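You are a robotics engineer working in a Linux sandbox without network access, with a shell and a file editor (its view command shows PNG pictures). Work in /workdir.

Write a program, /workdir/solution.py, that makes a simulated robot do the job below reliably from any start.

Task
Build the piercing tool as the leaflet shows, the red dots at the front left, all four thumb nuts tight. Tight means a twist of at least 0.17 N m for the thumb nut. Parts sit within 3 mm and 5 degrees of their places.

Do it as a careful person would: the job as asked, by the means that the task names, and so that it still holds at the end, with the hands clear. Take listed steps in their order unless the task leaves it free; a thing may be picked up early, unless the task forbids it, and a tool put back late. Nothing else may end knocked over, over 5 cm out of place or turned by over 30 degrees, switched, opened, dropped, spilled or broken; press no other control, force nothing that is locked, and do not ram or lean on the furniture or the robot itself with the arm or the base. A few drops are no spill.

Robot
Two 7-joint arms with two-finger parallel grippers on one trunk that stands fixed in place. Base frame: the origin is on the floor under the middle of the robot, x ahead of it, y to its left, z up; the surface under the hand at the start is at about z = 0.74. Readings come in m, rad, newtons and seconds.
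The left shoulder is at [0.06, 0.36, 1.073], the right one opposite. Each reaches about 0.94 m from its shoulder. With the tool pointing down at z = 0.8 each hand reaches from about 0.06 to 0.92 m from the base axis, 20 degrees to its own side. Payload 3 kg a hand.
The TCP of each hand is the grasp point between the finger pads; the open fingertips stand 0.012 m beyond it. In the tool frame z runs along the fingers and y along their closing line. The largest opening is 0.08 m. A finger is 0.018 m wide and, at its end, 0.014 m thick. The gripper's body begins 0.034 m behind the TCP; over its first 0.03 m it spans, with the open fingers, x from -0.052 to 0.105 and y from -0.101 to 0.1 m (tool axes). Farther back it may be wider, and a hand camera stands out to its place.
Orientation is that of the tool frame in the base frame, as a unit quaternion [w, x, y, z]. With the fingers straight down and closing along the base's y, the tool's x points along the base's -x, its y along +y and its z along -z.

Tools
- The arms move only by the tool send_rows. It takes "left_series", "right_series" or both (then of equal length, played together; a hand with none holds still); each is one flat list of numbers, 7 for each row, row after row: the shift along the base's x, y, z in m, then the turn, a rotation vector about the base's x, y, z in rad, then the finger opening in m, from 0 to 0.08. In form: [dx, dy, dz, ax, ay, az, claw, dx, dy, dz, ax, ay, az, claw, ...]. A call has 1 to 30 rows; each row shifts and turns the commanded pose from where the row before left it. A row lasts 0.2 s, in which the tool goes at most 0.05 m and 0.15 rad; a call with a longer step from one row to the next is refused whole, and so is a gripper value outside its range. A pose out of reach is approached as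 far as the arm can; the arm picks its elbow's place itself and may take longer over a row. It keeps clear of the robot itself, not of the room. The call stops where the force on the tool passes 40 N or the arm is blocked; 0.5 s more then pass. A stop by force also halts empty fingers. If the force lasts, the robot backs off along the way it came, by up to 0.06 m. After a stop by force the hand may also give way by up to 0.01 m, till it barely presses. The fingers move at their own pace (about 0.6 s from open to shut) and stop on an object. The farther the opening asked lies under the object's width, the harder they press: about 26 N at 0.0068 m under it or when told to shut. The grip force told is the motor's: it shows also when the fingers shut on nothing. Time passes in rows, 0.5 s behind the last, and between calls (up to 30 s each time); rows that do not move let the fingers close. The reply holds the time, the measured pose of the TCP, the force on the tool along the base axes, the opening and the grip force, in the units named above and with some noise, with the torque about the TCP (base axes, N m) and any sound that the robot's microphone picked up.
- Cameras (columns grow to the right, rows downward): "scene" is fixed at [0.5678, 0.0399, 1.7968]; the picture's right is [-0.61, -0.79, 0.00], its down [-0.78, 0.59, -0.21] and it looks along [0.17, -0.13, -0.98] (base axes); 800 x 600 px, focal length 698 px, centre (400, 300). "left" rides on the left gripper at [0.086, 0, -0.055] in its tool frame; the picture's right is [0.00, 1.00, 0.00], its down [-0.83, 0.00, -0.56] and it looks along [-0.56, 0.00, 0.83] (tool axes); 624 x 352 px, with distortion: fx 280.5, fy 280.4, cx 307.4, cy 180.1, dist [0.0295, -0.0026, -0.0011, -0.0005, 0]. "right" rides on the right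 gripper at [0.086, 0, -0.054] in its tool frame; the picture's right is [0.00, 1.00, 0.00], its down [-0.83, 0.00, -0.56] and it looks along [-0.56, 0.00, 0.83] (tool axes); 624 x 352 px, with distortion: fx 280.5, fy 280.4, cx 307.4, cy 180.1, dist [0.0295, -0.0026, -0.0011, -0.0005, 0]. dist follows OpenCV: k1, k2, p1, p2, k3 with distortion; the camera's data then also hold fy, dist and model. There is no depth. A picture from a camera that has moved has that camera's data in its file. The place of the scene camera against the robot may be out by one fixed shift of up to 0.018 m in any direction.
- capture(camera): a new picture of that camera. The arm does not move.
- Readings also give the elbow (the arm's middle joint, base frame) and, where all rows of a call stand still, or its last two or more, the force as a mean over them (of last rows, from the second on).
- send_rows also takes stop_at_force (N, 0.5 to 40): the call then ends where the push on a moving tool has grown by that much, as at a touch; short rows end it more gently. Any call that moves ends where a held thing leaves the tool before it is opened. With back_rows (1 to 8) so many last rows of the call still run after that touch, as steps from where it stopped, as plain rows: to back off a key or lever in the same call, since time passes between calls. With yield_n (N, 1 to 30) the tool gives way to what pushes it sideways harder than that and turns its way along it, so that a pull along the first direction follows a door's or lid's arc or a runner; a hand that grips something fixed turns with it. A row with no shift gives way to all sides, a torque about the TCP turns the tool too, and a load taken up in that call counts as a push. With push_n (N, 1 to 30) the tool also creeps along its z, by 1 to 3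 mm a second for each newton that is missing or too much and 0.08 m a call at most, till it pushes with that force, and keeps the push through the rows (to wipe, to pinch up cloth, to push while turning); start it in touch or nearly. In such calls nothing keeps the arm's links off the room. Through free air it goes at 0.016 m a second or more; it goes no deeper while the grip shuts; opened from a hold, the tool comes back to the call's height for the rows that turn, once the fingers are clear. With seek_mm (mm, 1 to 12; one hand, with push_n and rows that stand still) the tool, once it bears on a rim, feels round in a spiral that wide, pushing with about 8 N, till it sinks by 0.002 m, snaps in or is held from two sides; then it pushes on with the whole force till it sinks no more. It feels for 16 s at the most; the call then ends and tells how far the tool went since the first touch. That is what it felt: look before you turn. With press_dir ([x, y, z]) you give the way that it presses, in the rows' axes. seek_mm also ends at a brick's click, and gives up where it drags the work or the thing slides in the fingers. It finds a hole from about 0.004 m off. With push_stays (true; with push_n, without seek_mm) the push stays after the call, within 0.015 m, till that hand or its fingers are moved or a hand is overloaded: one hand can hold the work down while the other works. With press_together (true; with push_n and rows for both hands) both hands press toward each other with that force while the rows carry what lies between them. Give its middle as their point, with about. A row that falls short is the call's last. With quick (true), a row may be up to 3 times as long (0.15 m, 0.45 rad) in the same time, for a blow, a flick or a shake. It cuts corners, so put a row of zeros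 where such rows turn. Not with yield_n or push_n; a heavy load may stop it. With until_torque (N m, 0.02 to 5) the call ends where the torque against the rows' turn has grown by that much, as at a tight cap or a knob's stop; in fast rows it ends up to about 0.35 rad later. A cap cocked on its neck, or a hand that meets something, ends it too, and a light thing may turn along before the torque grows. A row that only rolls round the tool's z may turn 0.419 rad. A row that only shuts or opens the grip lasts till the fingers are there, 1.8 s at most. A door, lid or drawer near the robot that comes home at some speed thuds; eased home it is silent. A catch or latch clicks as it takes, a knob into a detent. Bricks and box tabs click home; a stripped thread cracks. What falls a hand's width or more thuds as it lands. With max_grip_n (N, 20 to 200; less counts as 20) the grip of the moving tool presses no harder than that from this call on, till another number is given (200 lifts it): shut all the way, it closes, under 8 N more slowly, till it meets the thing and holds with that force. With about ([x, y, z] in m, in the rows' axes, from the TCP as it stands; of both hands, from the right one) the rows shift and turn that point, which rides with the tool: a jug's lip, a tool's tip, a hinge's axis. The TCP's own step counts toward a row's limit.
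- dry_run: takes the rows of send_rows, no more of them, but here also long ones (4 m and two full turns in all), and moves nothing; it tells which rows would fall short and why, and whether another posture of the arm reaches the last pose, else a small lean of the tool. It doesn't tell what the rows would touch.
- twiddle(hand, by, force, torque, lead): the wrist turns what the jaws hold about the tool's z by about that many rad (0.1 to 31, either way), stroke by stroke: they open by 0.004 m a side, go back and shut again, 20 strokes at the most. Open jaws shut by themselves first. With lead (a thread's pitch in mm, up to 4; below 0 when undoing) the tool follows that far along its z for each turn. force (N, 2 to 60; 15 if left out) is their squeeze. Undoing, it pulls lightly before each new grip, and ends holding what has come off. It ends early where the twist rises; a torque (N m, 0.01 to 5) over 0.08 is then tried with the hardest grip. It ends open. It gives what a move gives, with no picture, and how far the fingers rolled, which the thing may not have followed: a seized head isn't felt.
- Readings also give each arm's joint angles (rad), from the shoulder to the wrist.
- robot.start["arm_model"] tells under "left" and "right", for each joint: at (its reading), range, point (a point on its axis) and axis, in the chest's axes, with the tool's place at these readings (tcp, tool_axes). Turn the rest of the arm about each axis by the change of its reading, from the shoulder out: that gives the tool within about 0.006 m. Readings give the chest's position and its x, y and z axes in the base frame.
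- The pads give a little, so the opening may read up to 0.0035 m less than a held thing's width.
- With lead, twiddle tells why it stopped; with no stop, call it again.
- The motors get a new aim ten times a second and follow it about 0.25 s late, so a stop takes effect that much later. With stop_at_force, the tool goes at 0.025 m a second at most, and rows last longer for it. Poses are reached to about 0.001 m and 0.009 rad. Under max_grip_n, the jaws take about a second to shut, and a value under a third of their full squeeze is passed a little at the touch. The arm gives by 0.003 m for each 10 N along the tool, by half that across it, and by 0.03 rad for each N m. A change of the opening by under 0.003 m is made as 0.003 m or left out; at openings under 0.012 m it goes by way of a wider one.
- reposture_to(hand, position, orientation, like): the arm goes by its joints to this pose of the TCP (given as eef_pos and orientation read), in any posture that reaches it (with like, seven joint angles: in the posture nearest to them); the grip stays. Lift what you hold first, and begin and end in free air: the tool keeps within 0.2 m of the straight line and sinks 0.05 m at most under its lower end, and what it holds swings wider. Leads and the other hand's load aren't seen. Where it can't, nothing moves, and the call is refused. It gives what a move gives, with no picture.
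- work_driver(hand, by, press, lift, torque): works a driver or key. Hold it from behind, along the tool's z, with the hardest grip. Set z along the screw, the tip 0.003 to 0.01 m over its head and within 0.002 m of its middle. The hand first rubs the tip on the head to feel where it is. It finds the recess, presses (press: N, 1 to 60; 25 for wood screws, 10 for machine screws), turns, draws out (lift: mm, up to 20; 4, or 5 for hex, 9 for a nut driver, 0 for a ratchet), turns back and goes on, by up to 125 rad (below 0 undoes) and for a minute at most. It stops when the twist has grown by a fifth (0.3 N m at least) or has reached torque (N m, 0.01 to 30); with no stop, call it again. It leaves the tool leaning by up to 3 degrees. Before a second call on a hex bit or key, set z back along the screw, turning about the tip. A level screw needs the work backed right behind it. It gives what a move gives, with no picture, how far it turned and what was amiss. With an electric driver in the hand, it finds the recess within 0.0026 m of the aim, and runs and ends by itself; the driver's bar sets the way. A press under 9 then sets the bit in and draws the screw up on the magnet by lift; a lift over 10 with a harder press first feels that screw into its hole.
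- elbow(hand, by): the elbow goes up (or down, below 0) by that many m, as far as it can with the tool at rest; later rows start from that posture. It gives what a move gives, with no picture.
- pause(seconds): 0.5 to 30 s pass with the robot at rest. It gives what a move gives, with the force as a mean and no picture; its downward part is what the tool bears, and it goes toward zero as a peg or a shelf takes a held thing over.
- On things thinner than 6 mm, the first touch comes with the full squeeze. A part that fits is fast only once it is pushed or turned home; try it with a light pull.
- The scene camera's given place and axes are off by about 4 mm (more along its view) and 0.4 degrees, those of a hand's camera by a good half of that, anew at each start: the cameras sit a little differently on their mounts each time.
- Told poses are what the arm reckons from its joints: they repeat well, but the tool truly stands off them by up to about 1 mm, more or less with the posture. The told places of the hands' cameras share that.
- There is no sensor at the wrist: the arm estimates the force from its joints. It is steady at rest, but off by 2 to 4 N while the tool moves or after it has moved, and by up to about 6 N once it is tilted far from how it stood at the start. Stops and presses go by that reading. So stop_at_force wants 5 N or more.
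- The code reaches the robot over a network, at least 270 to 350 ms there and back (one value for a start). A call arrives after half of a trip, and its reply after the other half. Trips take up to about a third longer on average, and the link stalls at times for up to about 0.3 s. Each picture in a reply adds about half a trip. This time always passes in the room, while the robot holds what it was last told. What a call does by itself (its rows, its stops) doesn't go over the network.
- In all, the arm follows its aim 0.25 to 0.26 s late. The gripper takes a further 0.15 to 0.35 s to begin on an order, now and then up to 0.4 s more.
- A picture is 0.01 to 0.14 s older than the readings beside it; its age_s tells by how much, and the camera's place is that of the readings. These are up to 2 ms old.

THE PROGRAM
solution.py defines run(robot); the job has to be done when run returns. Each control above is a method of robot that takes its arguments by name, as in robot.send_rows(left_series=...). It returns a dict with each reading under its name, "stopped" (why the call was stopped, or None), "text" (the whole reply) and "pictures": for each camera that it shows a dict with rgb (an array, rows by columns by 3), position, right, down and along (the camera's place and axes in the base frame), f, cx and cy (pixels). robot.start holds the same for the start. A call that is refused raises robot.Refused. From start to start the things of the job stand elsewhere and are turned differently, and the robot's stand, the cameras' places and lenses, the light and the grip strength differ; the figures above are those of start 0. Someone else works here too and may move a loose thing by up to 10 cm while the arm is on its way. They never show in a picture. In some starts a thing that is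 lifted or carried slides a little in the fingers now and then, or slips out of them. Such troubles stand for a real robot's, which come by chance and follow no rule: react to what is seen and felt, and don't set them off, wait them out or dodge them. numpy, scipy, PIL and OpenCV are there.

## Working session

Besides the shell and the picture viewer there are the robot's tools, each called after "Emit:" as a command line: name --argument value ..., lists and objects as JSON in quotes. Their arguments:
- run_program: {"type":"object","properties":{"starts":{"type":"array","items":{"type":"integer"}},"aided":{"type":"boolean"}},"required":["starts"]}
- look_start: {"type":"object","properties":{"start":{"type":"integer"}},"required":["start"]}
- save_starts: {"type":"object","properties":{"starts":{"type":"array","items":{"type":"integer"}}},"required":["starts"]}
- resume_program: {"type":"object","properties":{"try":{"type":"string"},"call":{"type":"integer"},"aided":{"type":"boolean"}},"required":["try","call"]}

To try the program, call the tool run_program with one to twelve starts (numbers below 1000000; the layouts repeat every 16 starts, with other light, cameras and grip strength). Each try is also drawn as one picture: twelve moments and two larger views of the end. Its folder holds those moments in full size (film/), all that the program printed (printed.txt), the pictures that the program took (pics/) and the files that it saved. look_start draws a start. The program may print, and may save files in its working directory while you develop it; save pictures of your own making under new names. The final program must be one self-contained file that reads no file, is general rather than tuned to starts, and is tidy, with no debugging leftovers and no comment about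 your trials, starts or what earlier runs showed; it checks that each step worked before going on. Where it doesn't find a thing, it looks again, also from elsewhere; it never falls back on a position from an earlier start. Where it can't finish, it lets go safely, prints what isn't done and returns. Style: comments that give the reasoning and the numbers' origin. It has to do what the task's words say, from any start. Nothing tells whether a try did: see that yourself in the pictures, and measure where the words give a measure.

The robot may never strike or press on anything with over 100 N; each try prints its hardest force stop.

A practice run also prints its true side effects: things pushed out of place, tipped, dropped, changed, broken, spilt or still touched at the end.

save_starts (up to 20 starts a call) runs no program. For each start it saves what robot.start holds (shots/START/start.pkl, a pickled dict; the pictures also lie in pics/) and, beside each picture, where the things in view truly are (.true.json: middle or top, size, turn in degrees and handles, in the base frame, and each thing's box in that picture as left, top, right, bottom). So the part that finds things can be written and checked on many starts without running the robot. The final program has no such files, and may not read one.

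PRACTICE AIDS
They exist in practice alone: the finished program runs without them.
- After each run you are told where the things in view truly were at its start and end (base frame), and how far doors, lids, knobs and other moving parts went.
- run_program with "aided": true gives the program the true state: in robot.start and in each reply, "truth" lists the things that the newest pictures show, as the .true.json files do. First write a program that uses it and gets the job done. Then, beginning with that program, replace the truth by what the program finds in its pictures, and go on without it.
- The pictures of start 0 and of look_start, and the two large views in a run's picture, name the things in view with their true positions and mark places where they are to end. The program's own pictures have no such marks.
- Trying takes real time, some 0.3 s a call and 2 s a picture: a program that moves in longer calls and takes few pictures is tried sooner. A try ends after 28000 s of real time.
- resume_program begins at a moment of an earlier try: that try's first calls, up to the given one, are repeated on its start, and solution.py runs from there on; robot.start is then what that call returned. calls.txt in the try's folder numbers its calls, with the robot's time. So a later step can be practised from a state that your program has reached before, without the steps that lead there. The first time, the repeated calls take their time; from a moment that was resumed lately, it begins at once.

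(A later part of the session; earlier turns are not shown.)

```bash
cd /workdir && cat src/00_head.py src/10_geometry.py src/20_shapes.py
```

```text
"""Build the piercing tool from its parts, as the leaflet shows.

The hand cameras look the table over, and shape models laid into their pictures tell where each
thing is. The bolster is drawn to where both hands reach it. Then each part is gripped, held over
its seat, seen once more together with the tool, and lowered by touch. After any setback the hand
puts down what it holds, the table is looked over anew, and the step is tried again.

Lengths are in mm and angles in rad; poses are 4 by 4 matrices in the base frame.
"""
import itertools
from typing import NamedTuple

import cv2
import numpy as np
from scipy.spatial.transform import Rotation

TABLE = 740.0  # height of the table top, as the task gives it
UP = np.array([0.0, 0.0, 1.0])
DEG = np.pi / 180


class Setback(Exception):
    """A step did not work out; the text says what was seen or felt."""


# ---------------------------------------------------------------- geometry

def turn(vector):
    return Rotation.from_rotvec(vector).as_matrix()


def turn_vector(matrix):
    return Rotation.from_matrix(matrix).as_rotvec()


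def frame(origin=(0, 0, 0), axes=None):
    pose = np.eye(4)
    pose[:3, 3] = origin
    if axes is not None:
        pose[:3, :3] = axes
    return pose


def flat(x, y, z=TABLE, yaw=0.0):
    """The pose of a thing that stands upright."""
    return frame((x, y, z), turn(UP * yaw))


def shifted(pose, by):
    return frame(pose[:3, 3] + by, pose[:3, :3])


def inverse(pose):
    return frame(-pose[:3, 3] @ pose[:3, :3], pose[:3, :3].T)


def carry(pose, points):
    """Points given in a frame, expressed in the frame's parent."""
    return np.asarray(points, float) @ pose[:3, :3].T + pose[:3, 3]


def norm(vectors):
    return np.linalg.norm(vectors, axis=-1)


def unit(vectors):
    return vectors / (norm(vectors)[..., None] + 1e-12)


def heading(vector):
    return np.arctan2(vector[1], vector[0])


def along(angle):
    return np.array([np.cos(angle), np.sin(angle), 0.0])


def wrapped(angle):
    return (angle + np.pi) % (2 * np.pi) - np.pi


def swing(start, end):
    """The rotation vector of the shortest turn from one unit vector to another."""
    axis = np.cross(start, end)
    return unit(axis) * np.arctan2(norm(axis), start @ end)


# ---------------------------------------------------------------- shapes

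def block(length, width, bottom, top, x=0.0, y=0.0, corner=0.0):
    """A solid: middle, half sizes and corner radius of an outline drawn up along z."""
    return (x, y, (bottom + top) / 2, length / 2, width / 2, (top - bottom) / 2, corner)


def rod(diameter, bottom, top, x=0.0):
    return block(diameter, diameter, bottom, top, x, corner=diameter / 2)


def outline(solid, z, spacing):
    """Points round a solid's outline at a height, with the outline's direction at each."""
    x, y, _, half_x, half_y, _, corner = solid
    points, tangents = [], []
    count = max(4, round(corner * np.pi / 2 / spacing)) if corner > 2 else 1
    for k, signs in enumerate([(1, 1), (-1, 1), (-1, -1), (1, -1)]):
        middle = np.array([x + signs[0] * (half_x - corner), y + signs[1] * (half_y - corner), z])
        for angle in (k + (np.arange(count) + 0.5) / count) * np.pi / 2:
            points.append(middle + corner * along(angle))
            tangents.append(along(angle + np.pi / 2))
        out, ahead = along((k + 1) * np.pi / 2), along((k + 2) * np.pi / 2)
        length = 2 * ((half_y if k % 2 else half_x) - corner)
        steps = round(length / spacing)
        for step in range(steps):
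            points.append(middle + corner * out + ahead * length * (step + 0.5) / steps)
            tangents.append(ahead)
    return np.array(points), np.array(tangents)


def hull_of(solid, grow=0.8):
    """Points whose convex hull covers a solid."""
    solid = np.array(solid) + grow * np.array([0, 0, 0, 1, 1, 1, 1])
    return np.vstack([outline(solid, solid[2] + end * solid[5], 20)[0] for end in (-1, 1)])


def distance_to(solids, points):
    """Each point's distance from the nearest of the solids; below 0 it is inside."""
    solids = np.asarray(solids)[:, None]
    beyond = np.abs(points - solids[..., :3]) - solids[..., 3:6]
    corner = solids[..., 6]
    x, y, z = beyond[..., 0] + corner, beyond[..., 1] + corner, beyond[..., 2]
    aside = np.hypot(x.clip(0), y.clip(0)) + np.maximum(x, y).clip(max=0) - corner
    return (np.hypot(aside.clip(0), z.clip(0)) + np.maximum(aside, z).clip(max=0)).min(0)


def hidden_by(solids, points, eye, grow):
    """Which points have one of the solids, grown by so much, between them and the eye."""
    solids = np.asarray(solids)[:, None]
    start, ray, half = points - solids[..., :3], eye - points + 1e-9, solids[..., 3:6] + grow
    near, far = (-np.sign(ray) * half - start) / ray, (np.sign(ray) * half - start) / ray
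    enter, leave = near.max(-1).clip(0), far.min(-1).clip(max=1)
    # Within its bounding box a rod is hit only if the ray comes near enough to its axis.
    closest = -(start[..., :2] * ray[:, :2]).sum(-1) / (ray[:, :2] ** 2).sum(-1)
    passing = norm(start[..., :2] + closest.clip(enter, leave)[..., None] * ray[:, :2])
    is_rod = solids[..., 6] == solids[..., 3]
    return ((enter < leave) & (~is_rod | (passing < half[..., 0]))).any(0)


class Shape:
    """What a kind of thing is like, in its own frame: origin under its middle, x along it."""

    BEVEL = 0.5  # the broken edges show this far from the faces' planes

    def __init__(self, name, colour, solids, holes=(), dot=None, tilts=()):
        """The first solid is the body, and the holes are rods. Dot is a red dot's place; tilts
        are the angles from upright, in degrees, at which it can come to rest after a fall."""
        self.name, self.colour, self.dot = name, colour, dot
        self.tilts = np.array([0, *tilts]) * DEG
        self.solids, self.holes = np.array(solids), list(holes)
        self.round = self.solids[0, 6] == self.solids[0, 3]
        self.length, self.width = 2 * self.solids[0, 3:5]
        self.top = self.solids[0, 2] + self.solids[0, 5]
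        self.height = (self.solids[:, 2] + self.solids[:, 5]).max()
        self.radius = np.hypot(max(self.length, self.width) / 2 + 10, self.height)
        self.decks = {z + half_height for _, _, z, half_length, _, half_height, _ in solids
                      if half_length > 20}  # the heights at which other things can lie on it

        # A row of edges holds a point, the edge's direction there and how far it is trusted:
        # flanks mirror their surroundings and lower rims lie in shade, so they count less.
        rims = [(*outline(s, s[2] + end * (s[5] - self.BEVEL), 2.5), trust)
                for s in solids for end, trust in ((-1, 0.3), (1, 1))]
        rims += [(*outline(s, s[2] + end * s[5], 2.0), 1) for s in self.holes for end in (-1, 1)]
        self.rims = np.vstack([np.column_stack([points, tangents, np.full(len(points), trust)])
                               for points, tangents, trust in rims])

        self.hulls = [hull_of(solid) for solid in solids]
        skin = [outline(s, z, 3.0)[0] for s in solids
                for z in np.linspace(s[2] - s[5], s[2] + s[5], int(s[5] / 2) + 2)]
        skin += [self.face(s, 4.0) for s in solids]
        self.skin = np.vstack(skin)
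        face = self.face(solids[0], self.width / 8)
        self.paint = face[distance_to([solids[0]], face - UP * self.solids[0, 5]) < -1]
        if self.holes:
            self.paint = self.paint[distance_to(self.holes, self.paint) > 0.8]
        self.core = self.solids[0, :3] + 0.65 * (self.hulls[0] - self.solids[0, :3])

    @staticmethod
    def face(solid, spacing):
        """A grid of points on a solid's top."""
        x, y = (np.arange(-(half // spacing), half // spacing + 1) * spacing for half in solid[3:5])
        grid = np.array([(a, b, solid[5]) for a in x for b in y]) + solid[:3]
        return grid[distance_to([solid], grid) < 1e-6]

    def resting(self, tilt, base=TABLE):
        """Its pose on a level base, with its axis tilted towards x and its middle over x = 0."""
        axes = turn((0, tilt, 0))
        return frame((-axes[0, 2] * self.height / 2, 0, base - (self.skin @ axes[2]).min()), axes)

    def joined(self, other, x, z):
        """This shape with another one built in."""
        shift = np.array([x, 0, z, 0, 0, 0, 0])
        return Shape(self.name, self.colour, [*self.solids, *other.solids + shift],
                     self.holes + [hole + shift for hole in other.holes])

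    def edges(self, eye):
        """The edges that show from an eye, which is given in the shape's frame."""
        edges = [self.rims]
        for x, y, z, radius, _, half_height, corner in self.solids:
            towards = eye[:2] - (x, y)
            if corner == radius and norm(towards) > 2 * radius and half_height > 2:
                for side in (-1, 1):
                    angle = heading(towards) + side * np.arccos(radius / norm(towards))
                    foot = (x, y, z) + radius * along(angle)
                    edges += [[*foot + height * UP, *UP, 0.5]
                              for height in np.arange(1.5 - half_height, half_height - 1, 2.0)]
        edges = np.vstack(edges)
        return edges[~hidden_by(self.solids, edges[:, :3], eye, -0.1 - self.BEVEL)]


# The parts' sizes were measured in calibrated close-ups. +x is the tool's right end, and -y
# its front. Studs stand at +-52, pillars at +-98, the three stations at -26, -2 and 25.
STUDS, PILLARS, STATIONS = (-52, 52), (-98, 98), (-26, -2, 25)
SIZES = ("small", "medium", "large")


def plate(name, colour, length, width, thickness, bores, solids=(), holes=()):
    holes = [rod(bore, 0, thickness, x) for x, bore in zip(STATIONS, bores)] + list(holes)
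    return Shape(name, colour, [block(length, width, 0, thickness, corner=3), *solids], holes,
                 dot=(-38, 7.5 - width / 2, thickness))


BOLSTER = Shape("bolster", "blue", [
    block(236, 84, 0, 25, corner=8), rod(16, 25, 111, PILLARS[0]), rod(19, 25, 111, PILLARS[1]),
    *[rod(10, 25, 60, x) for x in STUDS], *[rod(7.5, 60, 69, x) for x in STUDS]])
DIE_PLATE = plate("die plate", "steel", 126, 44, 14, (13.7, 16.3, 19.3),
                  holes=[rod(10.4, 0, 14, x) for x in STUDS])
STRIPPER = plate("stripper plate", "brass", 126, 40, 10, (6, 8.5, 11),
                 holes=[rod(10.4, 0, 10, x) for x in STUDS])
HOLDER = plate("punch holder", "blue", 232, 44, 14, (8.5, 10.5, 12.5),
               solids=[*[rod(28, 14, 20, x) for x in PILLARS], *[rod(10, 14, 32, x) for x in STUDS],
                       *[rod(7.5, 32, 42, x) for x in STUDS]],
               holes=[rod(16.5, 0, 20, PILLARS[0]), rod(19.3, 0, 20, PILLARS[1])])
BACKING = Shape("backing plate", "black",
                [block(126, 40, 11, 19, corner=3), *[block(22, 40, 0, 11, x) for x in STUDS]],
                [rod(10.2, 0, 19, x) for x in STUDS])
BUTTONS = [Shape(f"{size} die button", "black", [rod(outer, 0, 22)], [rod(bore, 0, 22)], tilts=[90])
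           for size, outer, bore in zip(SIZES, (13, 16, 19), (5, 7.5, 10))]
PUNCHES = [Shape(f"{size} punch", "steel",
                 [rod(shank + 6, 44, 55), rod(shank, 19, 44), rod(tip, 0, 19)], tilts=[84])
           for size, shank, tip in zip(SIZES, (8, 10, 12), (4.5, 7, 9.5))]
SPACER = Shape("spacer", "steel", [rod(18.5, 0, 12)], [rod(10.6, 0, 12)], tilts=[90])
NUT = Shape("thumb nut", "brass", [rod(25, 5, 15), rod(16, 0, 5)], [rod(8, 0, 15)],
            tilts=[50, 90, 180])
SPRING = Shape("die spring", "brass", [rod(29.6, 0, 61)], [rod(20, 0, 61)], tilts=[90])
STAND = Shape("punch stand", "wood", [block(170, 50, 0, 36)])
STAND_FLOOR = TABLE + 6  # where the punches' tips rest in it

# All that lies round the bolster, in kinds that look alike; large things first, as they hide most.
KINDS = [[HOLDER], [STAND], [STRIPPER], [DIE_PLATE], [BACKING], [SPRING] * 2, [NUT] * 4, BUTTONS,
         [SPACER] * 2, PUNCHES]


class Part:
    """One thing on the table, and where it was last seen."""

    def __init__(self, shape, pose=None):
        self.shape, self.pose = shape, pose

    @property
    def name(self):
        return self.shape.name

    @property
    def middle(self):
        return carry(self.pose, UP * self.shape.height / 2)

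    @property
    def skin(self):
        return carry(self.pose, self.shape.skin)

    @property
    def tilt(self):
        return np.arccos(self.pose[2, 2].clip(-1, 1))

    @property
    def tumbled(self):
        return self.shape.round and self.tilt > 20 * DEG

    @property
    def bed(self):
        """A level frame under its middle, with x along it (if it is round: to its top end)."""
        lengthwise = self.pose[:3, 2 if self.shape.round else 0]
        return flat(*self.middle[:2], self.skin[:, 2].min(), heading(lengthwise))

    def settle(self):
        """Take it to have dropped onto the table, into the nearest of its resting poses."""
        tilt = min(self.shape.tilts, key=lambda tilt: abs(tilt - self.tilt))
        self.pose = self.bed @ self.shape.resting(tilt, TABLE - self.bed[2, 3])

    def span(self, tool):
        """Its size along a tool's closing line."""
        return self.shape.height if abs(tool[:3, 1] @ self.pose[:3, 2]) > 0.7 else self.shape.width

    def gap_to(self, points):
        return distance_to(self.shape.solids, carry(inverse(self.pose), points)).min()

    def overlaps(self, other):
        """The stand never does, since the punches stand in it."""
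        return self.shape is not STAND and (
            self.gap_to(other.skin) < -2.5 or self.gap_to([other.middle]) < 1)


def finger_solids(opening):
    """The fingers in the tool frame: pads 18 by 14 mm, on links that splay towards the palm.

    For a pair of openings, the solids fill all that the fingers sweep in between.
    """
    inner, outer = np.min(opening) / 2, np.max(opening) / 2
    steps = [(18, 14, -6, 12, 0), (20, 18, -15, -6, 1), (21, 23, -34, -15, 3)]
    return [block(length, width + outer - inner, back, front,
                  y=side * (gap + (inner + outer + width) / 2))
            for length, width, back, front, gap in steps for side in (-1, 1)]


# The rest of the hand in the tool frame, as it shows in the other hand's camera: palm,
# connector, camera, the camera's stalk, the wrist and the handle on it.
HAND_BODY = [block(42, 208, -115, -34, corner=12), block(32, 36, -82, -45, x=-36),
             block(35, 26, -82, -49, x=93.5), block(60, 26, -100, -68, x=50),
             rod(92, -260, -110), block(70, 100, -150, -108, y=50, corner=12)]
HAND_CORNERS = np.vstack([hull_of(solid, grow=0) for solid in HAND_BODY])
```

```bash
cd /workdir && cat src/30_vision.py src/40_arm.py
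```

```text
# ---------------------------------------------------------------- pictures

class Mount:
    """How a hand camera truly sits, relative to its told place and axes."""

    # The task puts the error at some 2 to 3 mm and a quarter of a degree.
    SPREAD = np.array([3, 3, 3, 0.006, 0.006, 0.006])

    def __init__(self):
        self.error = np.zeros(6)


# Colours as logs of red over green, of blue over green and of brightness, each less the table's
# in the same picture, which takes out light and colour cast. Ranges as measured on the parts.
COLOURS = {
    "blue": ((-0.60, 0.22, -9), (-0.08, 0.70, 9)),
    "brass": ((0.05, -1.20, -9), (0.45, -0.36, 9)),
    "wood": ((0.22, -0.38, -9), (0.45, -0.15, 9)),
    "steel": ((0.045, -0.06, -0.7), (0.16, 0.12, 9)),
    "black": ((0.02, -0.02, -9), (0.18, 0.16, -0.3)),
    "red": ((0.45, -0.80, -9), (9, 0.60, 9)),
}
# The stretch of the table between its front edge and the leaflet, as far as the arms reach.
AREA_LOW, AREA_HIGH = np.array([540.0, -680.0]), np.array([1000.0, 440.0])


def area_grid(step, z):
    x, y = np.meshgrid(*map(np.arange, AREA_LOW, AREA_HIGH, (step, step)), indexing="ij")
    return np.stack([x, y, np.full(x.shape, z)], -1)


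def floor_plan(parts):
    """A function that tells how far points lie from the nearest of the parts, seen from above."""
    free = np.ones(np.flip(AREA_HIGH - AREA_LOW).astype(int), np.uint8)
    for part in parts:
        corners = carry(part.pose, np.vstack(part.shape.hulls))[:, :2] - AREA_LOW
        cv2.fillConvexPoly(free, cv2.convexHull(corners.round().astype(np.int32)), 0)
    distances = cv2.distanceTransform(free, cv2.DIST_L2, 5)

    def distance(points):
        at = (points[..., :2] - AREA_LOW).astype(int).clip(0, np.flip(free.shape) - 1)
        return distances[at[..., 1], at[..., 0]]
    return distance


class View:
    """A picture with all that is needed to lay shapes into it."""

    def __init__(self, picture, mount, tool, opening):
        axes = np.column_stack([picture["right"], picture["down"], picture["along"]])
        self.told = frame(1000 * np.asarray(picture["position"]), turn(turn_vector(axes)))
        self.focal = np.array([picture["f"], picture.get("fy", picture["f"])])
        self.centre = np.array([picture["cx"], picture["cy"]])
        self.distortion = picture.get("dist", np.zeros(5))
        self.mount, self.tool = mount, tool
        self.fingers = [carry(tool, hull_of(solid)) for solid in finger_solids(opening)]
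        self.image = cv2.GaussianBlur(picture["rgb"].astype(np.float32) / 255, (0, 0), 0.6)
        self.tints = None

    @property
    def pose(self):
        return self.told @ frame(self.mount.error[:3], turn(self.mount.error[3:]))

    def project(self, points):
        local = carry(inverse(self.pose), points)
        depth = local[..., 2].clip(1e-3)
        x, y = (local[..., 0] / depth).clip(-2, 2), (local[..., 1] / depth).clip(-2, 2)
        k1, k2, p1, p2, k3 = self.distortion
        square = x * x + y * y
        gain = 1 + square * (k1 + square * (k2 + square * k3))
        bent = np.stack([x * gain + 2 * p1 * x * y + p2 * (square + 2 * x * x),
                         y * gain + 2 * p2 * x * y + p1 * (square + 2 * y * y)], -1)
        return bent * self.focal + self.centre

    def shows(self, points, others=(), blots=()):
        """Which points are in the picture, and behind neither a finger nor one of the others.

        Blots are parts whose whole image is left out, whatever lies before or behind.
        """
        clear = np.zeros(self.image.shape[:2], np.uint8)
        clear[3:-3, 3:-3] = 1
        for hull in self.fingers + [carry(p.pose, hull) for p in blots for hull in p.shape.hulls]:
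            hull = hull[carry(inverse(self.pose), hull)[:, 2] > 10]
            if len(hull):
                pixels = self.project(hull).round().astype(np.int32)
                cv2.fillConvexPoly(clear, cv2.convexHull(pixels), 0)
        pixels = self.project(points).round().astype(int).clip(0, np.flip(clear.shape) - 1)
        shown, eye = clear[pixels[..., 1], pixels[..., 0]] > 0, self.pose[:3, 3]
        if others and shown.any():
            middle = points[shown].mean(0)
            ray, spread = unit(middle - eye), norm(points[shown] - middle).max()
            for other in others:
                if norm(np.cross(other.middle - eye, ray)) < other.shape.radius + spread:
                    local = inverse(other.pose)
                    shown[shown] = ~hidden_by(other.shape.solids, carry(local, points[shown]),
                                              carry(local, eye), 0.8)
        return shown

    @staticmethod
    def sample(image, pixels):
        pixels = np.atleast_3d(pixels.T).T.astype(np.float32)
        return cv2.remap(image, pixels[..., 0], pixels[..., 1], cv2.INTER_LINEAR)

    def has_colour(self, colour, points):
        if self.tints is None:
            red, green, blue = cv2.split(np.log(cv2.GaussianBlur(self.image, (0, 0), 0.7) + 0.02))
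            tints = cv2.merge([red - green, blue - green, green])
            grid = area_grid(6, TABLE)
            table = self.sample(tints, self.project(grid))[self.shows(grid)]
            # Shadows outnumber highlights, so the lit table lies above the median brightness.
            self.tints = tints - np.float32([*np.median(table[:, :2], 0),
                                             np.percentile(table[:, 2], 70)])
        low, high = COLOURS[colour]
        tints = self.sample(self.tints, self.project(points)).reshape(points.shape)
        return ((tints > low) & (tints < high)).all(-1)

    def match(self, part, others, reach):
        """Look across each visible edge of a part, up to reach pixels off, for the picture's edge.

        Returns the points, their trust, the unit normals in the picture, and the offsets in
        pixels and the contrasts of what was found along these.
        """
        edges = part.shape.edges(carry(inverse(part.pose), self.pose[:3, 3]))
        points = carry(part.pose, edges[:, :3])
        shown = self.shows(points, [other for other in others if other is not part])
        points, edges = points[shown], edges[shown]
        tangents, trust = edges[:, 3:6] @ part.pose[:3, :3].T, edges[:, 6]
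        if not len(points):
            return points, trust, np.zeros((0, 2)), np.zeros(0), np.zeros(0)
        pixels = self.project(points)
        ahead = unit(self.project(points + 0.1 * tangents) - pixels)
        normals = ahead[:, ::-1] * (1, -1)
        offsets = np.arange(-reach - 1, reach + 1.01, 0.5)
        line = pixels[:, None] + normals[:, None] * offsets[:, None]
        before, on, after = (self.sample(self.image, line + k * ahead[:, None]) for k in (-1, 0, 1))
        profile = (before + on + after) / 3
        across = norm(profile[:, 2:] - profile[:, :-2])
        # What changes along the edge as well is grain, wear or some other edge that crosses it.
        strength = across - 0.5 * norm(after - before)[:, 1:-1] / 2
        peaks = (across[:, 1:-1] >= across[:, :-2]) & (across[:, 1:-1] > across[:, 2:])
        nearness = np.exp(-0.5 * (offsets[2:-2] / (0.6 * reach)) ** 2)
        best = np.argmax(peaks * strength[:, 1:-1] * nearness, 1)
        rows = np.arange(len(points))
        low, top, high = (across[rows, best + k] for k in range(3))
        fine = 0.25 * (low - high) / np.minimum(low - 2 * top + high, -1e-9)
        contrasts = peaks[rows, best] * strength[rows, best + 1]
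        return points, trust, normals, offsets[best + 2] + fine.clip(-0.25, 0.25), contrasts


GRAIN = 0.012  # contrast from one pixel to the next that a picture's grain seldom passes
# How far a fit may take a part from where it is expected: shifts in mm, then turns in rad.
ON_TABLE = np.array([20, 20, 1e-3, 1e-5, 1e-5, 0.3])


def fit(parts, views, others=(), spread=ON_TABLE, axes=np.eye(3), mounts=(), reaches=(5, 3, 2, 1.5)):
    """Move the parts, and the cameras' mounts if given, until their edges lie on the pictures'.

    Gauss-Newton with Cauchy weights; each round looks for the edges anew and less far off.
    The spread holds along the given axes.
    """
    unknowns = list(parts) + list(mounts)
    spreads = np.concatenate([spread] * len(parts) + [Mount.SPREAD] * len(mounts))
    gone = np.concatenate([np.zeros(6 * len(parts))] + [mount.error for mount in mounts])
    scene = list(dict.fromkeys([*parts, *others]))
    for reach in reaches:
        slopes, misses, weights = [], [], []
        for view, part in itertools.product(views, parts):
            points, trust, normals, offsets, contrasts = view.match(part, scene, reach)
            camera = view.pose
            local = carry(inverse(camera), points)
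            pull = np.column_stack([normals, -(normals * local[:, :2]).sum(1) / local[:, 2]])
            pull *= view.focal[0] / local[:, 2:]  # pixels for each mm that the point moves
            slope = np.zeros((len(points), len(unknowns), 6))
            if view.mount in mounts:
                slope[:, unknowns.index(view.mount)] = -np.hstack([pull, np.cross(local, pull)])
            pull = pull @ camera[:3, :3].T
            slope[:, unknowns.index(part)] = np.hstack(
                [pull @ axes, np.cross(points - part.middle, pull) @ axes])
            slopes.append(slope.reshape(len(points), len(gone)))
            misses.append(offsets)
            weights.append(trust * (contrasts / GRAIN / 3 - 0.2).clip(0, 1))
        slope, miss, weight = np.vstack(slopes) * spreads, np.hstack(misses), np.hstack(weights)
        step = np.zeros(len(gone))
        for scale in np.geomspace(reach / 2, reach / 4, 6):
            weighted = slope.T * weight / (1 + ((miss - slope @ step) / scale) ** 2)
            step = np.linalg.solve(weighted @ slope + np.eye(len(gone)),
                                   weighted @ miss - gone / spreads)
        step *= spreads
        gone += step
        for unknown, change in zip(unknowns, step.reshape(-1, 6)):
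            if unknown in mounts:
                unknown.error = unknown.error + change
            else:
                spin, middle = turn(axes @ change[3:]), unknown.middle
                unknown.pose = frame(middle + axes @ change[:3] - spin @ middle, spin) @ unknown.pose


def support(part, views, others=()):
    """The shares of a part's edges and of its colour that the pictures bear out."""
    others = [other for other in others if other is not part]
    borne, edges, paint = 0, 0, []
    for view in views:
        _, trust, _, offsets, contrasts = view.match(part, others, 2)
        borne += trust @ ((contrasts > GRAIN) & (np.abs(offsets) < 0.8))
        edges += trust.sum()
        # The top face has the truest colour, where the camera looks well onto it.
        towards = unit(carry(inverse(part.pose), view.pose[:3, 3]) - UP * part.shape.top)
        points = carry(part.pose, part.shape.paint if towards[2] > 0.4 else part.shape.core)
        paint.extend(view.has_colour(part.shape.colour, points)[view.shows(points, others)])
    return borne / (edges + 3), sum(paint) / (len(paint) + 2)


def proposals(shape, rest, views, known, ground=None):
    """Places, best first, where the views agree on a shape's colour in a level cut through it.

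    Rest is its pose over the origin; ground is a known part that it may lie on.
    """
    step, upright = 1.5 if shape.round else 3.0, rest[2, 2] > 0.99
    level = carry(rest, UP * (shape.top - 0.6 if upright else shape.height / 2))[2]
    grid = area_grid(step, level)
    shown = [view.shows(grid, blots=[part for part in known if part is not ground])
             for view in views]
    votes = sum(seen & view.has_colour(shape.colour, grid) for view, seen in zip(views, shown))
    evidence = votes / (sum(shown) + 0.3)

    span = np.arange(-shape.radius, shape.radius, 1.0)
    cut = np.array(list(itertools.product(span, span, [level])))
    local = carry(inverse(rest), cut)
    depth = distance_to(shape.solids[:len(shape.solids) if shape.round else 1], local)
    solid = distance_to(shape.holes, local) > 0.8 if upright and shape.holes else True
    inside, around = (cut[chosen][::max(1, chosen.sum() // 60) | 1, :2]
                      for chosen in ((depth < -0.5) & solid, abs(depth - 4) < 0.5))
    blur = int(shape.width / step) | 1
    cells = np.argwhere(cv2.blur(evidence, (blur, blur)) > 0.15)
    if ground:
        cells = cells[floor_plan([ground])(AREA_LOW + step * cells) < 2]
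    yaws = np.arange(-180, 0, 3) if not shape.round else [0] if upright else np.arange(0, 360, 10)
    scored = []
    for yaw in np.array(yaws) * DEG:
        def mean(points):
            at = cells[:, None] + (points @ turn(UP * yaw)[:2, :2].T / step).round().astype(int)
            at = at.clip(0, np.array(evidence.shape) - 1)
            return evidence[at[..., 0], at[..., 1]].mean(1)
        scored.append(np.column_stack([mean(inside) - 0.7 * mean(around), cells,
                                       np.full(len(cells), yaw)]))
    scored = np.vstack(scored)
    while len(scored) and scored[:, 0].max() > 0.15:
        best = scored[scored[:, 0].argmax()]
        yield flat(*(AREA_LOW + step * best[1:3]), 0, best[3])
        scored = scored[step * norm(scored[:, 1:3] - best[1:3]) > 0.8 * shape.width]


def dot_shows(part, views):
    """Whether a plate's red dot, if it has one, shows where its pose puts it."""
    if not part.shape.dot:
        return True
    dot = carry(part.pose, [part.shape.dot])
    votes = [view.has_colour("red", dot)[0] for view in views if view.shows(dot)[0]]
    return sum(votes) > 0.25 * len(votes)


def trial_fits(shape, poses, views, known, far=()):
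    """(share of edges, share of colour, part) for a fit from each pose, best first."""
    trials = [Part(shape, pose) for pose in poses]
    for trial in trials:
        fit([trial], views, known, reaches=(*far, 7, 5, 3, 2, 1.5))
    return sorted(((*support(trial, views, known), trial) for trial in trials),
                  key=lambda entry: -entry[0])


def sightings(wanted, views, known, tilt, base, ground):
    """(score, part) for whatever looks like one of the wanted parts at that tilt and height."""
    shapes = list(dict.fromkeys(part.shape for part in wanted))
    typical, lying = shapes[len(shapes) // 2], np.sin(tilt) > 0.1
    places = proposals(typical, typical.resting(tilt, base), views, known, ground)
    for place, shape in itertools.product(
            itertools.islice(places, len(wanted) + (3 if typical.round else 1)), shapes):
        rest = shape.resting(tilt, base)
        if shape.round:
            poses = [place @ flat(0, 0, 0, spin * DEG) @ rest
                     for spin in (range(0, 360, 60) if lying else [0])]
        else:
            # Colour tells a plate's place only roughly: first find its sides, then its ends.
            sides = [place @ flat(0, y, 0) @ rest for y in (0, -8, 8)]
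            plate = trial_fits(shape, sides, views, known)[0][2]
            poses = [plate.pose @ flat(x, 0, 0, spin * DEG)
                     for x in range(-21, 22, 7) for spin in ((0, 180) if shape.dot else (0,))]
        for edges, paint, trial in trial_fits(shape, poses, views, known):
            # A lying part shows mostly its flanks, whose edges are faint.
            if (edges > (0.33 if lying else 0.45) and paint > 0.3 and dot_shows(trial, views)
                    and trial.middle[0] > AREA_LOW[0]
                    and not any(part.overlaps(trial) for part in known)):
                yield edges, trial


def search(wanted, views, known, rests):
    """Give the wanted parts, which all look alike but for their size, the best places seen.

    Each of the rests is a tilt, a height and the known part that offers this height, if any.
    """
    found = [sighting for rest in rests for sighting in sightings(wanted, views, known, *rest)]
    placed = []
    for _, trial in sorted(found, key=lambda entry: -entry[0]):
        free = [part for part in wanted if part.shape is trial.shape and part not in placed]
        if free and not any(part.overlaps(trial) for part in placed):
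            free[0].pose = trial.pose
            placed.append(free[0])
    return placed


# ---------------------------------------------------------------- arms

FINGERS_DOWN = np.diag([-1.0, 1.0, -1.0])


def tool_axes(yaw, tilt=0.0):
    """The hand camera looks along yaw; a positive tilt raises it and makes it look down."""
    return turn(UP * yaw) @ turn([0, tilt, 0]) @ FINGERS_DOWN


class Link:
    """The connection to the robot, with its newest readings."""

    def __init__(self, robot):
        self.robot = robot
        self.readings = robot.start

    def call(self, control, **arguments):
        try:
            reply = getattr(self.robot, control)(**arguments)
        except self.robot.Refused as refusal:
            raise Setback(f"the robot refused {control}: {refusal}") from refusal
        self.readings = {**self.readings, **reply}
        return reply


class Arm:
    # From the arm model: the wrist joint lies 207 mm behind the TCP and 88 mm beside the
    # tool's axis, and the stretched arm holds it 719 mm from the shoulder.
    WRIST_BACK, WRIST_ASIDE, STRETCH = 207.0, 88.0, 719.0
    # The last joint's range of -209 to 119 degrees, less a margin for tilted poses.
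    ROLL_MIDDLE, ROLL_SPAN = -45 * DEG, 150 * DEG

    def __init__(self, link, side):
        self.link, self.side = link, side
        self.sign = 1 if side == "left" else -1
        self.shoulder = np.array([60.0, 360.0 * self.sign, 1073.0])
        self.aim = self.pose
        self.opening = 80.0
        self.mount = Mount()
        self.load = None  # the part in the fingers
        self.grip = None  # its pose in the tool frame
        self.origin = None  # and its pose before it was taken
        self.start_joints = self.reading("joint angles").tolist()

    def reading(self, name):
        return np.asarray(self.link.readings[f"{self.side}_{name}"], float)

    @property
    def pose(self):
        w, x, y, z = self.reading("orientation")
        return frame(1000 * self.reading("eef_pos"), Rotation.from_quat([x, y, z, w]).as_matrix())

    @property
    def width(self):
        return 1000 * float(self.reading("gripper_width"))

    @property
    def force(self):
        return self.reading("wrist_force")

    def distance(self, part):
        return norm((part.middle - self.shoulder)[:2])

    def wrist(self, pose):
        ahead = pose[:3, 2]
        flange = pose[:3, 3] - self.WRIST_BACK * ahead
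        home = self.shoulder - flange
        return flange + self.WRIST_ASIDE * unit(home - (home @ ahead) * ahead)

    def posture(self, pose):
        """A pose's lean from straight down and its yaw, unwrapped as the last joint has it."""
        lean = swing(-UP, pose[:3, 2])
        yaw = heading(-(turn(-lean) @ pose[:3, 0]))
        middle = heading(pose[:3, 3] - self.shoulder) + self.sign * self.ROLL_MIDDLE
        return lean, middle + wrapped(yaw - middle), abs(wrapped(yaw - middle))

    def spare_reach(self, pose):
        """How many mm the arm could still stretch at a pose; below 0 it cannot get there."""
        if self.posture(pose)[2] > self.ROLL_SPAN:
            return -np.inf
        return self.STRETCH - norm(self.wrist(pose) - self.shoulder)

    def between(self, start, end, step, spin=0.13):
        """Poses on the way, a row apart, that turn the way round which the last joint allows."""
        (lean0, yaw0, _), (lean1, yaw1, _) = self.posture(start), self.posture(end)
        shift = end[:3, 3] - start[:3, 3]
        angle = np.hypot(yaw1 - yaw0, norm(lean1 - lean0))
        count = int(np.ceil(max(norm(shift) / step, angle / spin, 1e-6)))
        return [frame(start[:3, 3] + k * shift,
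                      turn(lean0 + k * (lean1 - lean0)) @ tool_axes(yaw0 + k * (yaw1 - yaw0)))
                for k in np.arange(1, count + 1) / count]

    def path(self, goals, *steps):
        poses = [self.aim]
        for goal in goals:
            poses += self.between(poses[-1], goal, *steps)
        return poses

    def rows(self, poses):
        return [[*(b[:3, 3] - a[:3, 3]) / 1000, *turn_vector(b[:3, :3] @ a[:3, :3].T),
                 self.opening / 1000] for a, b in zip(poses, poses[1:])]

    def can_work_at(self, *poses):
        """Ask the robot, since a strongly leaning hand brings joints to their limits. For a
        margin, the poses asked for lean by an eighth more."""
        poses = [frame(pose[:3, 3], turn(self.posture(pose)[0] / 8) @ pose[:3, :3]) for pose in poses]
        goals = [shifted(pose, UP * height) for pose in poses for height in (50, -5, 50)]
        series = {f"{self.side}_series": np.ravel(self.rows(self.path(goals, 400, 0.7))).tolist()}
        return "every row is in reach" in self.link.call("dry_run", **series)["text"]

    def relax(self):
        """Bring the elbow back to its usual place; the hand has to be in free air."""
        self.link.call("reposture_to", hand=self.side, like=self.start_joints,
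                       position=self.reading("eef_pos").tolist(),
                       orientation=self.reading("orientation").tolist())
        self.aim = self.pose

    def send(self, rows, **options):
        """Play rows. Returns why the robot stopped early, or None."""
        options[f"{self.side}_series"] = np.ravel(rows).tolist()
        reply = self.link.call("send_rows", **options)
        stopped = reply["stopped"] or next((key for key in reply if "out of reach" in key), None)
        if stopped:
            self.aim = self.pose
            if "left the tool" in stopped:
                raise Setback("what was held has slipped out")
        return stopped

    def move(self, *goals, step=40.0, opening=None, **options):
        """Go through the goals in turn. Returns why the robot stopped early, or None."""
        if opening is not None:
            self.opening = float(np.clip(opening, 0, 80))
        path = self.path(goals, step)
        for first in range(0, len(path) - 1, 30):
            piece = path[first:first + 31]
            self.aim = piece[-1]
            if stopped := self.send(self.rows(piece), **options):
                return stopped
        return None

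    def settle(self, goal, within):
        """Trim the pose by its readings, since joint friction leaves it up to 1 mm off."""
        for _ in range(3):
            miss = goal[:3, 3] - self.pose[:3, 3]
            if norm(miss[:2]) < within and abs(miss[2]) < 1:
                break
            self.aim = self.pose
            self.move(goal)

    def rise(self, height, **options):
        return self.move(shifted(self.aim, UP * height), **{"step": 8, **options})

    def seek(self):
        """Feel round for a hole with the load; the spiral also shakes a jammed part loose."""
        self.send([0] * 6 + [self.opening / 1000], push_n=8, seek_mm=2.5, press_dir=[0, 0, -1])
        self.aim = self.pose

    def ratchet(self, angle, opening):
        """Two strokes: shut, roll clockwise, open, roll back. Still rows let the arm catch up."""
        still, roll = np.zeros(6), np.append(np.zeros(3), self.aim[:3, 2] * angle / 5)
        rows = [[*row, width / 1000] for way, width in ((1, 0), (-1, opening))
                for row in [still, *[way * roll] * 5, still]]
        self.opening = opening
        return self.send(rows * 2)

    def feels_twist(self, torque):
        """Turn what is between the fingers a little; True if it resists with that torque."""
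        reply = self.link.call("twiddle", hand=self.side, by=0.7, force=60, torque=torque)
        self.aim, self.opening = self.pose, self.width
        return "torque" in (reply["stopped"] or "")

    def set_fingers(self, opening):
        self.move(self.aim, opening=opening)

    def holds(self, span):
        """The pads give by up to 3.5 mm, so the opening reads less than the width held."""
        return -3.5 < self.width - span < 1.2

    @property
    def loaded(self):
        """Whether the load is still between the fingers."""
        return self.holds(Part(self.load.shape, self.grip).span(np.eye(4)))

    def look(self):
        picture = self.link.call("capture", camera=self.side)["pictures"][self.side]
        return View(picture, self.mount, self.pose, self.width)
```

```bash
cd /workdir && cat src/50_bench.py
```

```text
# ---------------------------------------------------------------- the bench

class Bench:
    """The things on the table and the two arms that move among them."""

    # Camera places (x, y, z) with yaw and tilt in degrees. They show each spot from three sides
    # or more, and their spread of yaws lays bare how the camera sits on the hand.
    LOOKOUTS = {
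        "right": [(580, -110, 1030, 0, 10), (690, 20, 1010, -55, 10), (760, -260, 1010, -75, 10),
                  (740, -460, 1010, -90, 10), (580, -520, 1030, 0, 10), (580, -330, 1030, 0, 10),
                  (760, -620, 1020, 80, 10), (760, -390, 1010, 90, 10), (760, -450, 1030, 160, 15),
                  (870, -200, 1040, 170, 22)],
        "left": [(580, 330, 1030, 0, 10), (580, 160, 1030, 0, 10), (590, -10, 1030, 0, 10),
                 (695, -15, 1010, 50, 10), (750, 170, 1010, 65, 10), (750, 460, 1010, -95, 10),
                 (760, 270, 1010, -95, 10), (760, 300, 1030, -170, 15), (870, 130, 1040, -185, 22)],
    }
    CAMERA = np.array([86.0, 0.0, -55.0])  # in the tool frame

    def __init__(self, robot):
        link = Link(robot)
        self.left, self.right = Arm(link, "left"), Arm(link, "right")
        self.mounts = [self.left.mount, self.right.mount]
        self.bolster = Part(BOLSTER)  # its shape grows with all that is built in
        self.parts = []  # what is known to stand on the table, or is in a hand
        self.missing = [self.bolster] + [Part(shape) for kind in KINDS for shape in kind]
        self.overview = []  # the views of the last look round
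        # Each look round is taken from other places: a shift, and a turn in degrees.
        self.detours = itertools.cycle([((0, 0, 0), 0), ((-20, 45, -25), 18),
                                        ((-20, -45, -25), -18)])

    def loose(self, *shapes):
        return [part for part in self.parts if part.shape in shapes]

    def needed(self, shape):
        if not self.loose(shape):
            raise Setback(f"the {shape.name} has not been found")
        return self.loose(shape)

    def clearance(self, arm, pose, opening, ignore=()):
        """The least gap in mm between the arm at a pose, with its load, and anything else."""
        cloud = np.vstack([np.zeros((1, 3))] + [
            part.skin for part in self.parts
            if part is not arm.load and part not in ignore
            and norm(part.middle - pose[:3, 3]) < part.shape.radius + 300])
        gaps = [carry(pose, HAND_CORNERS)[:, 2].min() - TABLE]
        # The forearm is 55 mm in radius, and forks 75 mm to one side to hold the wrist joint.
        wrist = arm.wrist(pose)
        for end in (wrist, wrist + 75 * unit(np.cross(wrist - pose[:3, 3], pose[:3, 2]))):
            if end[2] < 950:  # nothing stands above 875 mm
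                forearm = unit(arm.shoulder - end)
                nearest = end + ((cloud - end) @ forearm).clip(0)[:, None] * forearm
                gaps.append(min(norm(cloud - nearest).min(), end[2] - TABLE) - 55)
        local = carry(inverse(pose), cloud)
        for solids in (finger_solids(opening), HAND_BODY):
            solids = np.array(solids)
            middles, halves = solids[:, :3], solids[:, 3:6] + 15
            near = local[((local > (middles - halves).min(0))
                          & (local < (middles + halves).max(0))).all(1)]
            gaps.append(distance_to(solids, near).min(initial=15))
        return min(gaps)

    def load_clearance(self, arm, pose):
        if not arm.load:
            return 50.0
        at = pose @ arm.grip
        # Someone may have moved a low part into the way; most are 14 mm high or less.
        gaps = [carry(at, np.vstack(arm.load.shape.hulls))[:, 2].min() - TABLE - 14]
        for part in self.parts:
            if part is not arm.load and norm(part.middle - at[:3, 3]) < part.shape.radius + 130:
                local = carry(inverse(at), part.skin)
                gaps.append(distance_to(arm.load.shape.solids, local).min())
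        return min(gaps)

    def park(self, arm):
        """Draw an arm back behind the table's edge, out of the other's way and light."""
        rest = frame((400, 450 * arm.sign, 1050), tool_axes(0))
        if norm(arm.aim[:3, 3] - rest[:3, 3]) > 20:
            arm.move(shifted(arm.aim, UP * max(0, 950 - arm.aim[2, 3])), rest, step=48)

    def travel(self, arm, goal, opening=None):
        """Go up, across at the least height that leaves 12 mm to everything, and down."""
        self.park(self.right if arm is self.left else self.left)
        sweep = (arm.width if arm.load else 0, max(arm.width, opening or 0))
        # An empty hand would pass over a spring that someone has moved. A load is kept low, where
        # a fall does it less harm.
        lowest = goal[2, 3] if arm.load else max(goal[2, 3], TABLE + SPRING.height + 22)
        for level in np.arange(lowest, 1100, 10):
            start, end = (shifted(pose, UP * max(0, level - pose[2, 3])) for pose in (arm.aim, goal))
            if all(self.load_clearance(arm, pose) > 12 and self.clearance(arm, pose, sweep) > 12
                   for pose in [end, start] + arm.between(start, end, 15)):
                break
        # Separate calls keep the corners sharp.
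        stopped = level - arm.aim[2, 3] > 2 and arm.move(start, step=25)
        stopped = stopped or arm.move(end, opening=opening, step=25 if arm.load else 45)
        miss = inverse(end) @ arm.pose
        if norm(miss[:3, 3]) > 1.5 or norm(turn_vector(miss[:3, :3])) > 0.015:
            arm.aim = arm.pose
        if not stopped and not np.allclose(arm.aim, goal):
            stopped = arm.move(goal, step=12, stop_at_force=15)
        if stopped or norm(arm.pose[:3, 3] - goal[:3, 3]) > 5:
            arm.aim = arm.pose
            raise Setback(f"the {arm.side} arm did not get to its goal ({stopped})")

    def look_round(self):
        views = []
        shift, spin = next(self.detours)
        for arm in (self.right, self.left):
            for x, y, z, yaw, tilt in self.LOOKOUTS[arm.side]:
                axes = tool_axes((yaw + spin) * DEG, tilt * DEG)
                pose = frame(np.add((x, y, z), shift) - axes @ self.CAMERA, axes)
                if arm.spare_reach(pose) > 5:
                    self.travel(arm, pose, opening=80)
                    views.append(arm.look())
        return views

    def relocate(self, part, views, roughly=False):
        """Correct a part's place by new pictures; False if it does not show near there.

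        A thing that was pulled or has rolled is known only roughly: to 10 mm and 15 degrees.
        """
        others, bed = [other for other in self.parts if other is not part], part.bed
        spins = (0, -6, 6, -12, 12, -18, 18) if roughly else (0,)
        # A plate's long sides match wherever it lies along them.
        slides = (0,) if part.shape.round else (0, -8, 8, -16, 16)
        poses = [bed @ flat(x, 0, 0, spin * DEG) @ inverse(bed) @ part.pose
                 for x, spin in itertools.product(slides, spins)]
        far = (16, 12) if roughly else ()
        edges, paint, trial = trial_fits(part.shape, poses, views, others, far)[0]
        # Dark parts in the hand's shadow have faint edges, and steel mirrors other colours.
        if edges > 0.45 or (part.shape.round and edges > 0.2 and edges + paint / 2 > 0.5):
            part.pose = trial.pose
            return True
        return False

    def find_bolster(self, views):
        """Its many edges also show how the cameras sit, which the small parts then need."""
        rest = BOLSTER.resting(0)
        for place in itertools.islice(proposals(BOLSTER, rest, views, []), 3):
            trial = Part(self.bolster.shape, place @ rest)
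            errors = [mount.error for mount in self.mounts]
            fit([trial], views, mounts=self.mounts, reaches=(12, 9, 6, 4, 3, 2))
            slid = [trial.pose @ flat(x, 0, 0) for x in range(-32, 33, 8)]
            trial = trial_fits(trial.shape, slid, views, [])[0][2]
            fit([trial], views, mounts=self.mounts)
            if support(trial, views)[0] > 0.5:
                self.bolster.pose = trial.pose
                return self.note_found([self.bolster])
            for mount, error in zip(self.mounts, errors):
                mount.error = error
        raise Setback("the bolster is not to be seen")

    def note_found(self, parts):
        self.parts += parts
        self.missing = [part for part in self.missing if part not in parts]

    def note_lost(self, part):
        self.parts.remove(part)
        self.missing.append(part)

    def check(self, arm, part, roughly=False):
        """Look at a part from where the hand is, and correct its place."""
        if not self.relocate(part, [arm.look()], roughly):
            raise Setback(f"the {part.name} does not show where it should be")

    def rests(self, wanted):
        """How and on what the wanted parts may be resting: as laid out, or as they fell."""
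        shape = wanted[0].shape
        rests = [(0, STAND_FLOOR, stand) for stand in self.loose(STAND) if shape in PUNCHES]
        last_seen = [part.middle for part in wanted if part.pose is not None]
        if not last_seen:
            return rests or [(0, TABLE, None)]
        bases = [(TABLE, None)] + [
            (TABLE + deck, part) for part in self.parts for deck in part.shape.decks
            if floor_plan([part])(np.array(last_seen)).min() < 40]
        return rests + [(tilt, *base) for base in bases for tilt in shape.tilts]

    def take_stock(self, views):
        """Check what is known, and search for the rest."""
        for part in list(self.parts):
            # Seen from all round, an upright part bears out half of its edges or more.
            if not (self.relocate(part, views) and support(part, views, self.parts)[0] > 0.52
                    and dot_shows(part, views)):
                self.note_lost(part)
        if self.bolster in self.missing:
            self.find_bolster(views)
        for kind in KINDS:
            if wanted := [part for part in self.missing if part.shape in kind]:
                self.note_found(search(wanted, views, self.parts, self.rests(wanted)))
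        fit(self.parts, views, mounts=self.mounts, reaches=(3, 2, 1.5, 1.5))

    def survey(self):
        """Look the table over, and again from other places while something is missing."""
        for _ in range(3):
            self.overview = self.look_round()
            self.take_stock(self.overview)
            if not self.missing:
                return
        print("not to be seen: " + ", ".join(part.name for part in self.missing))
```

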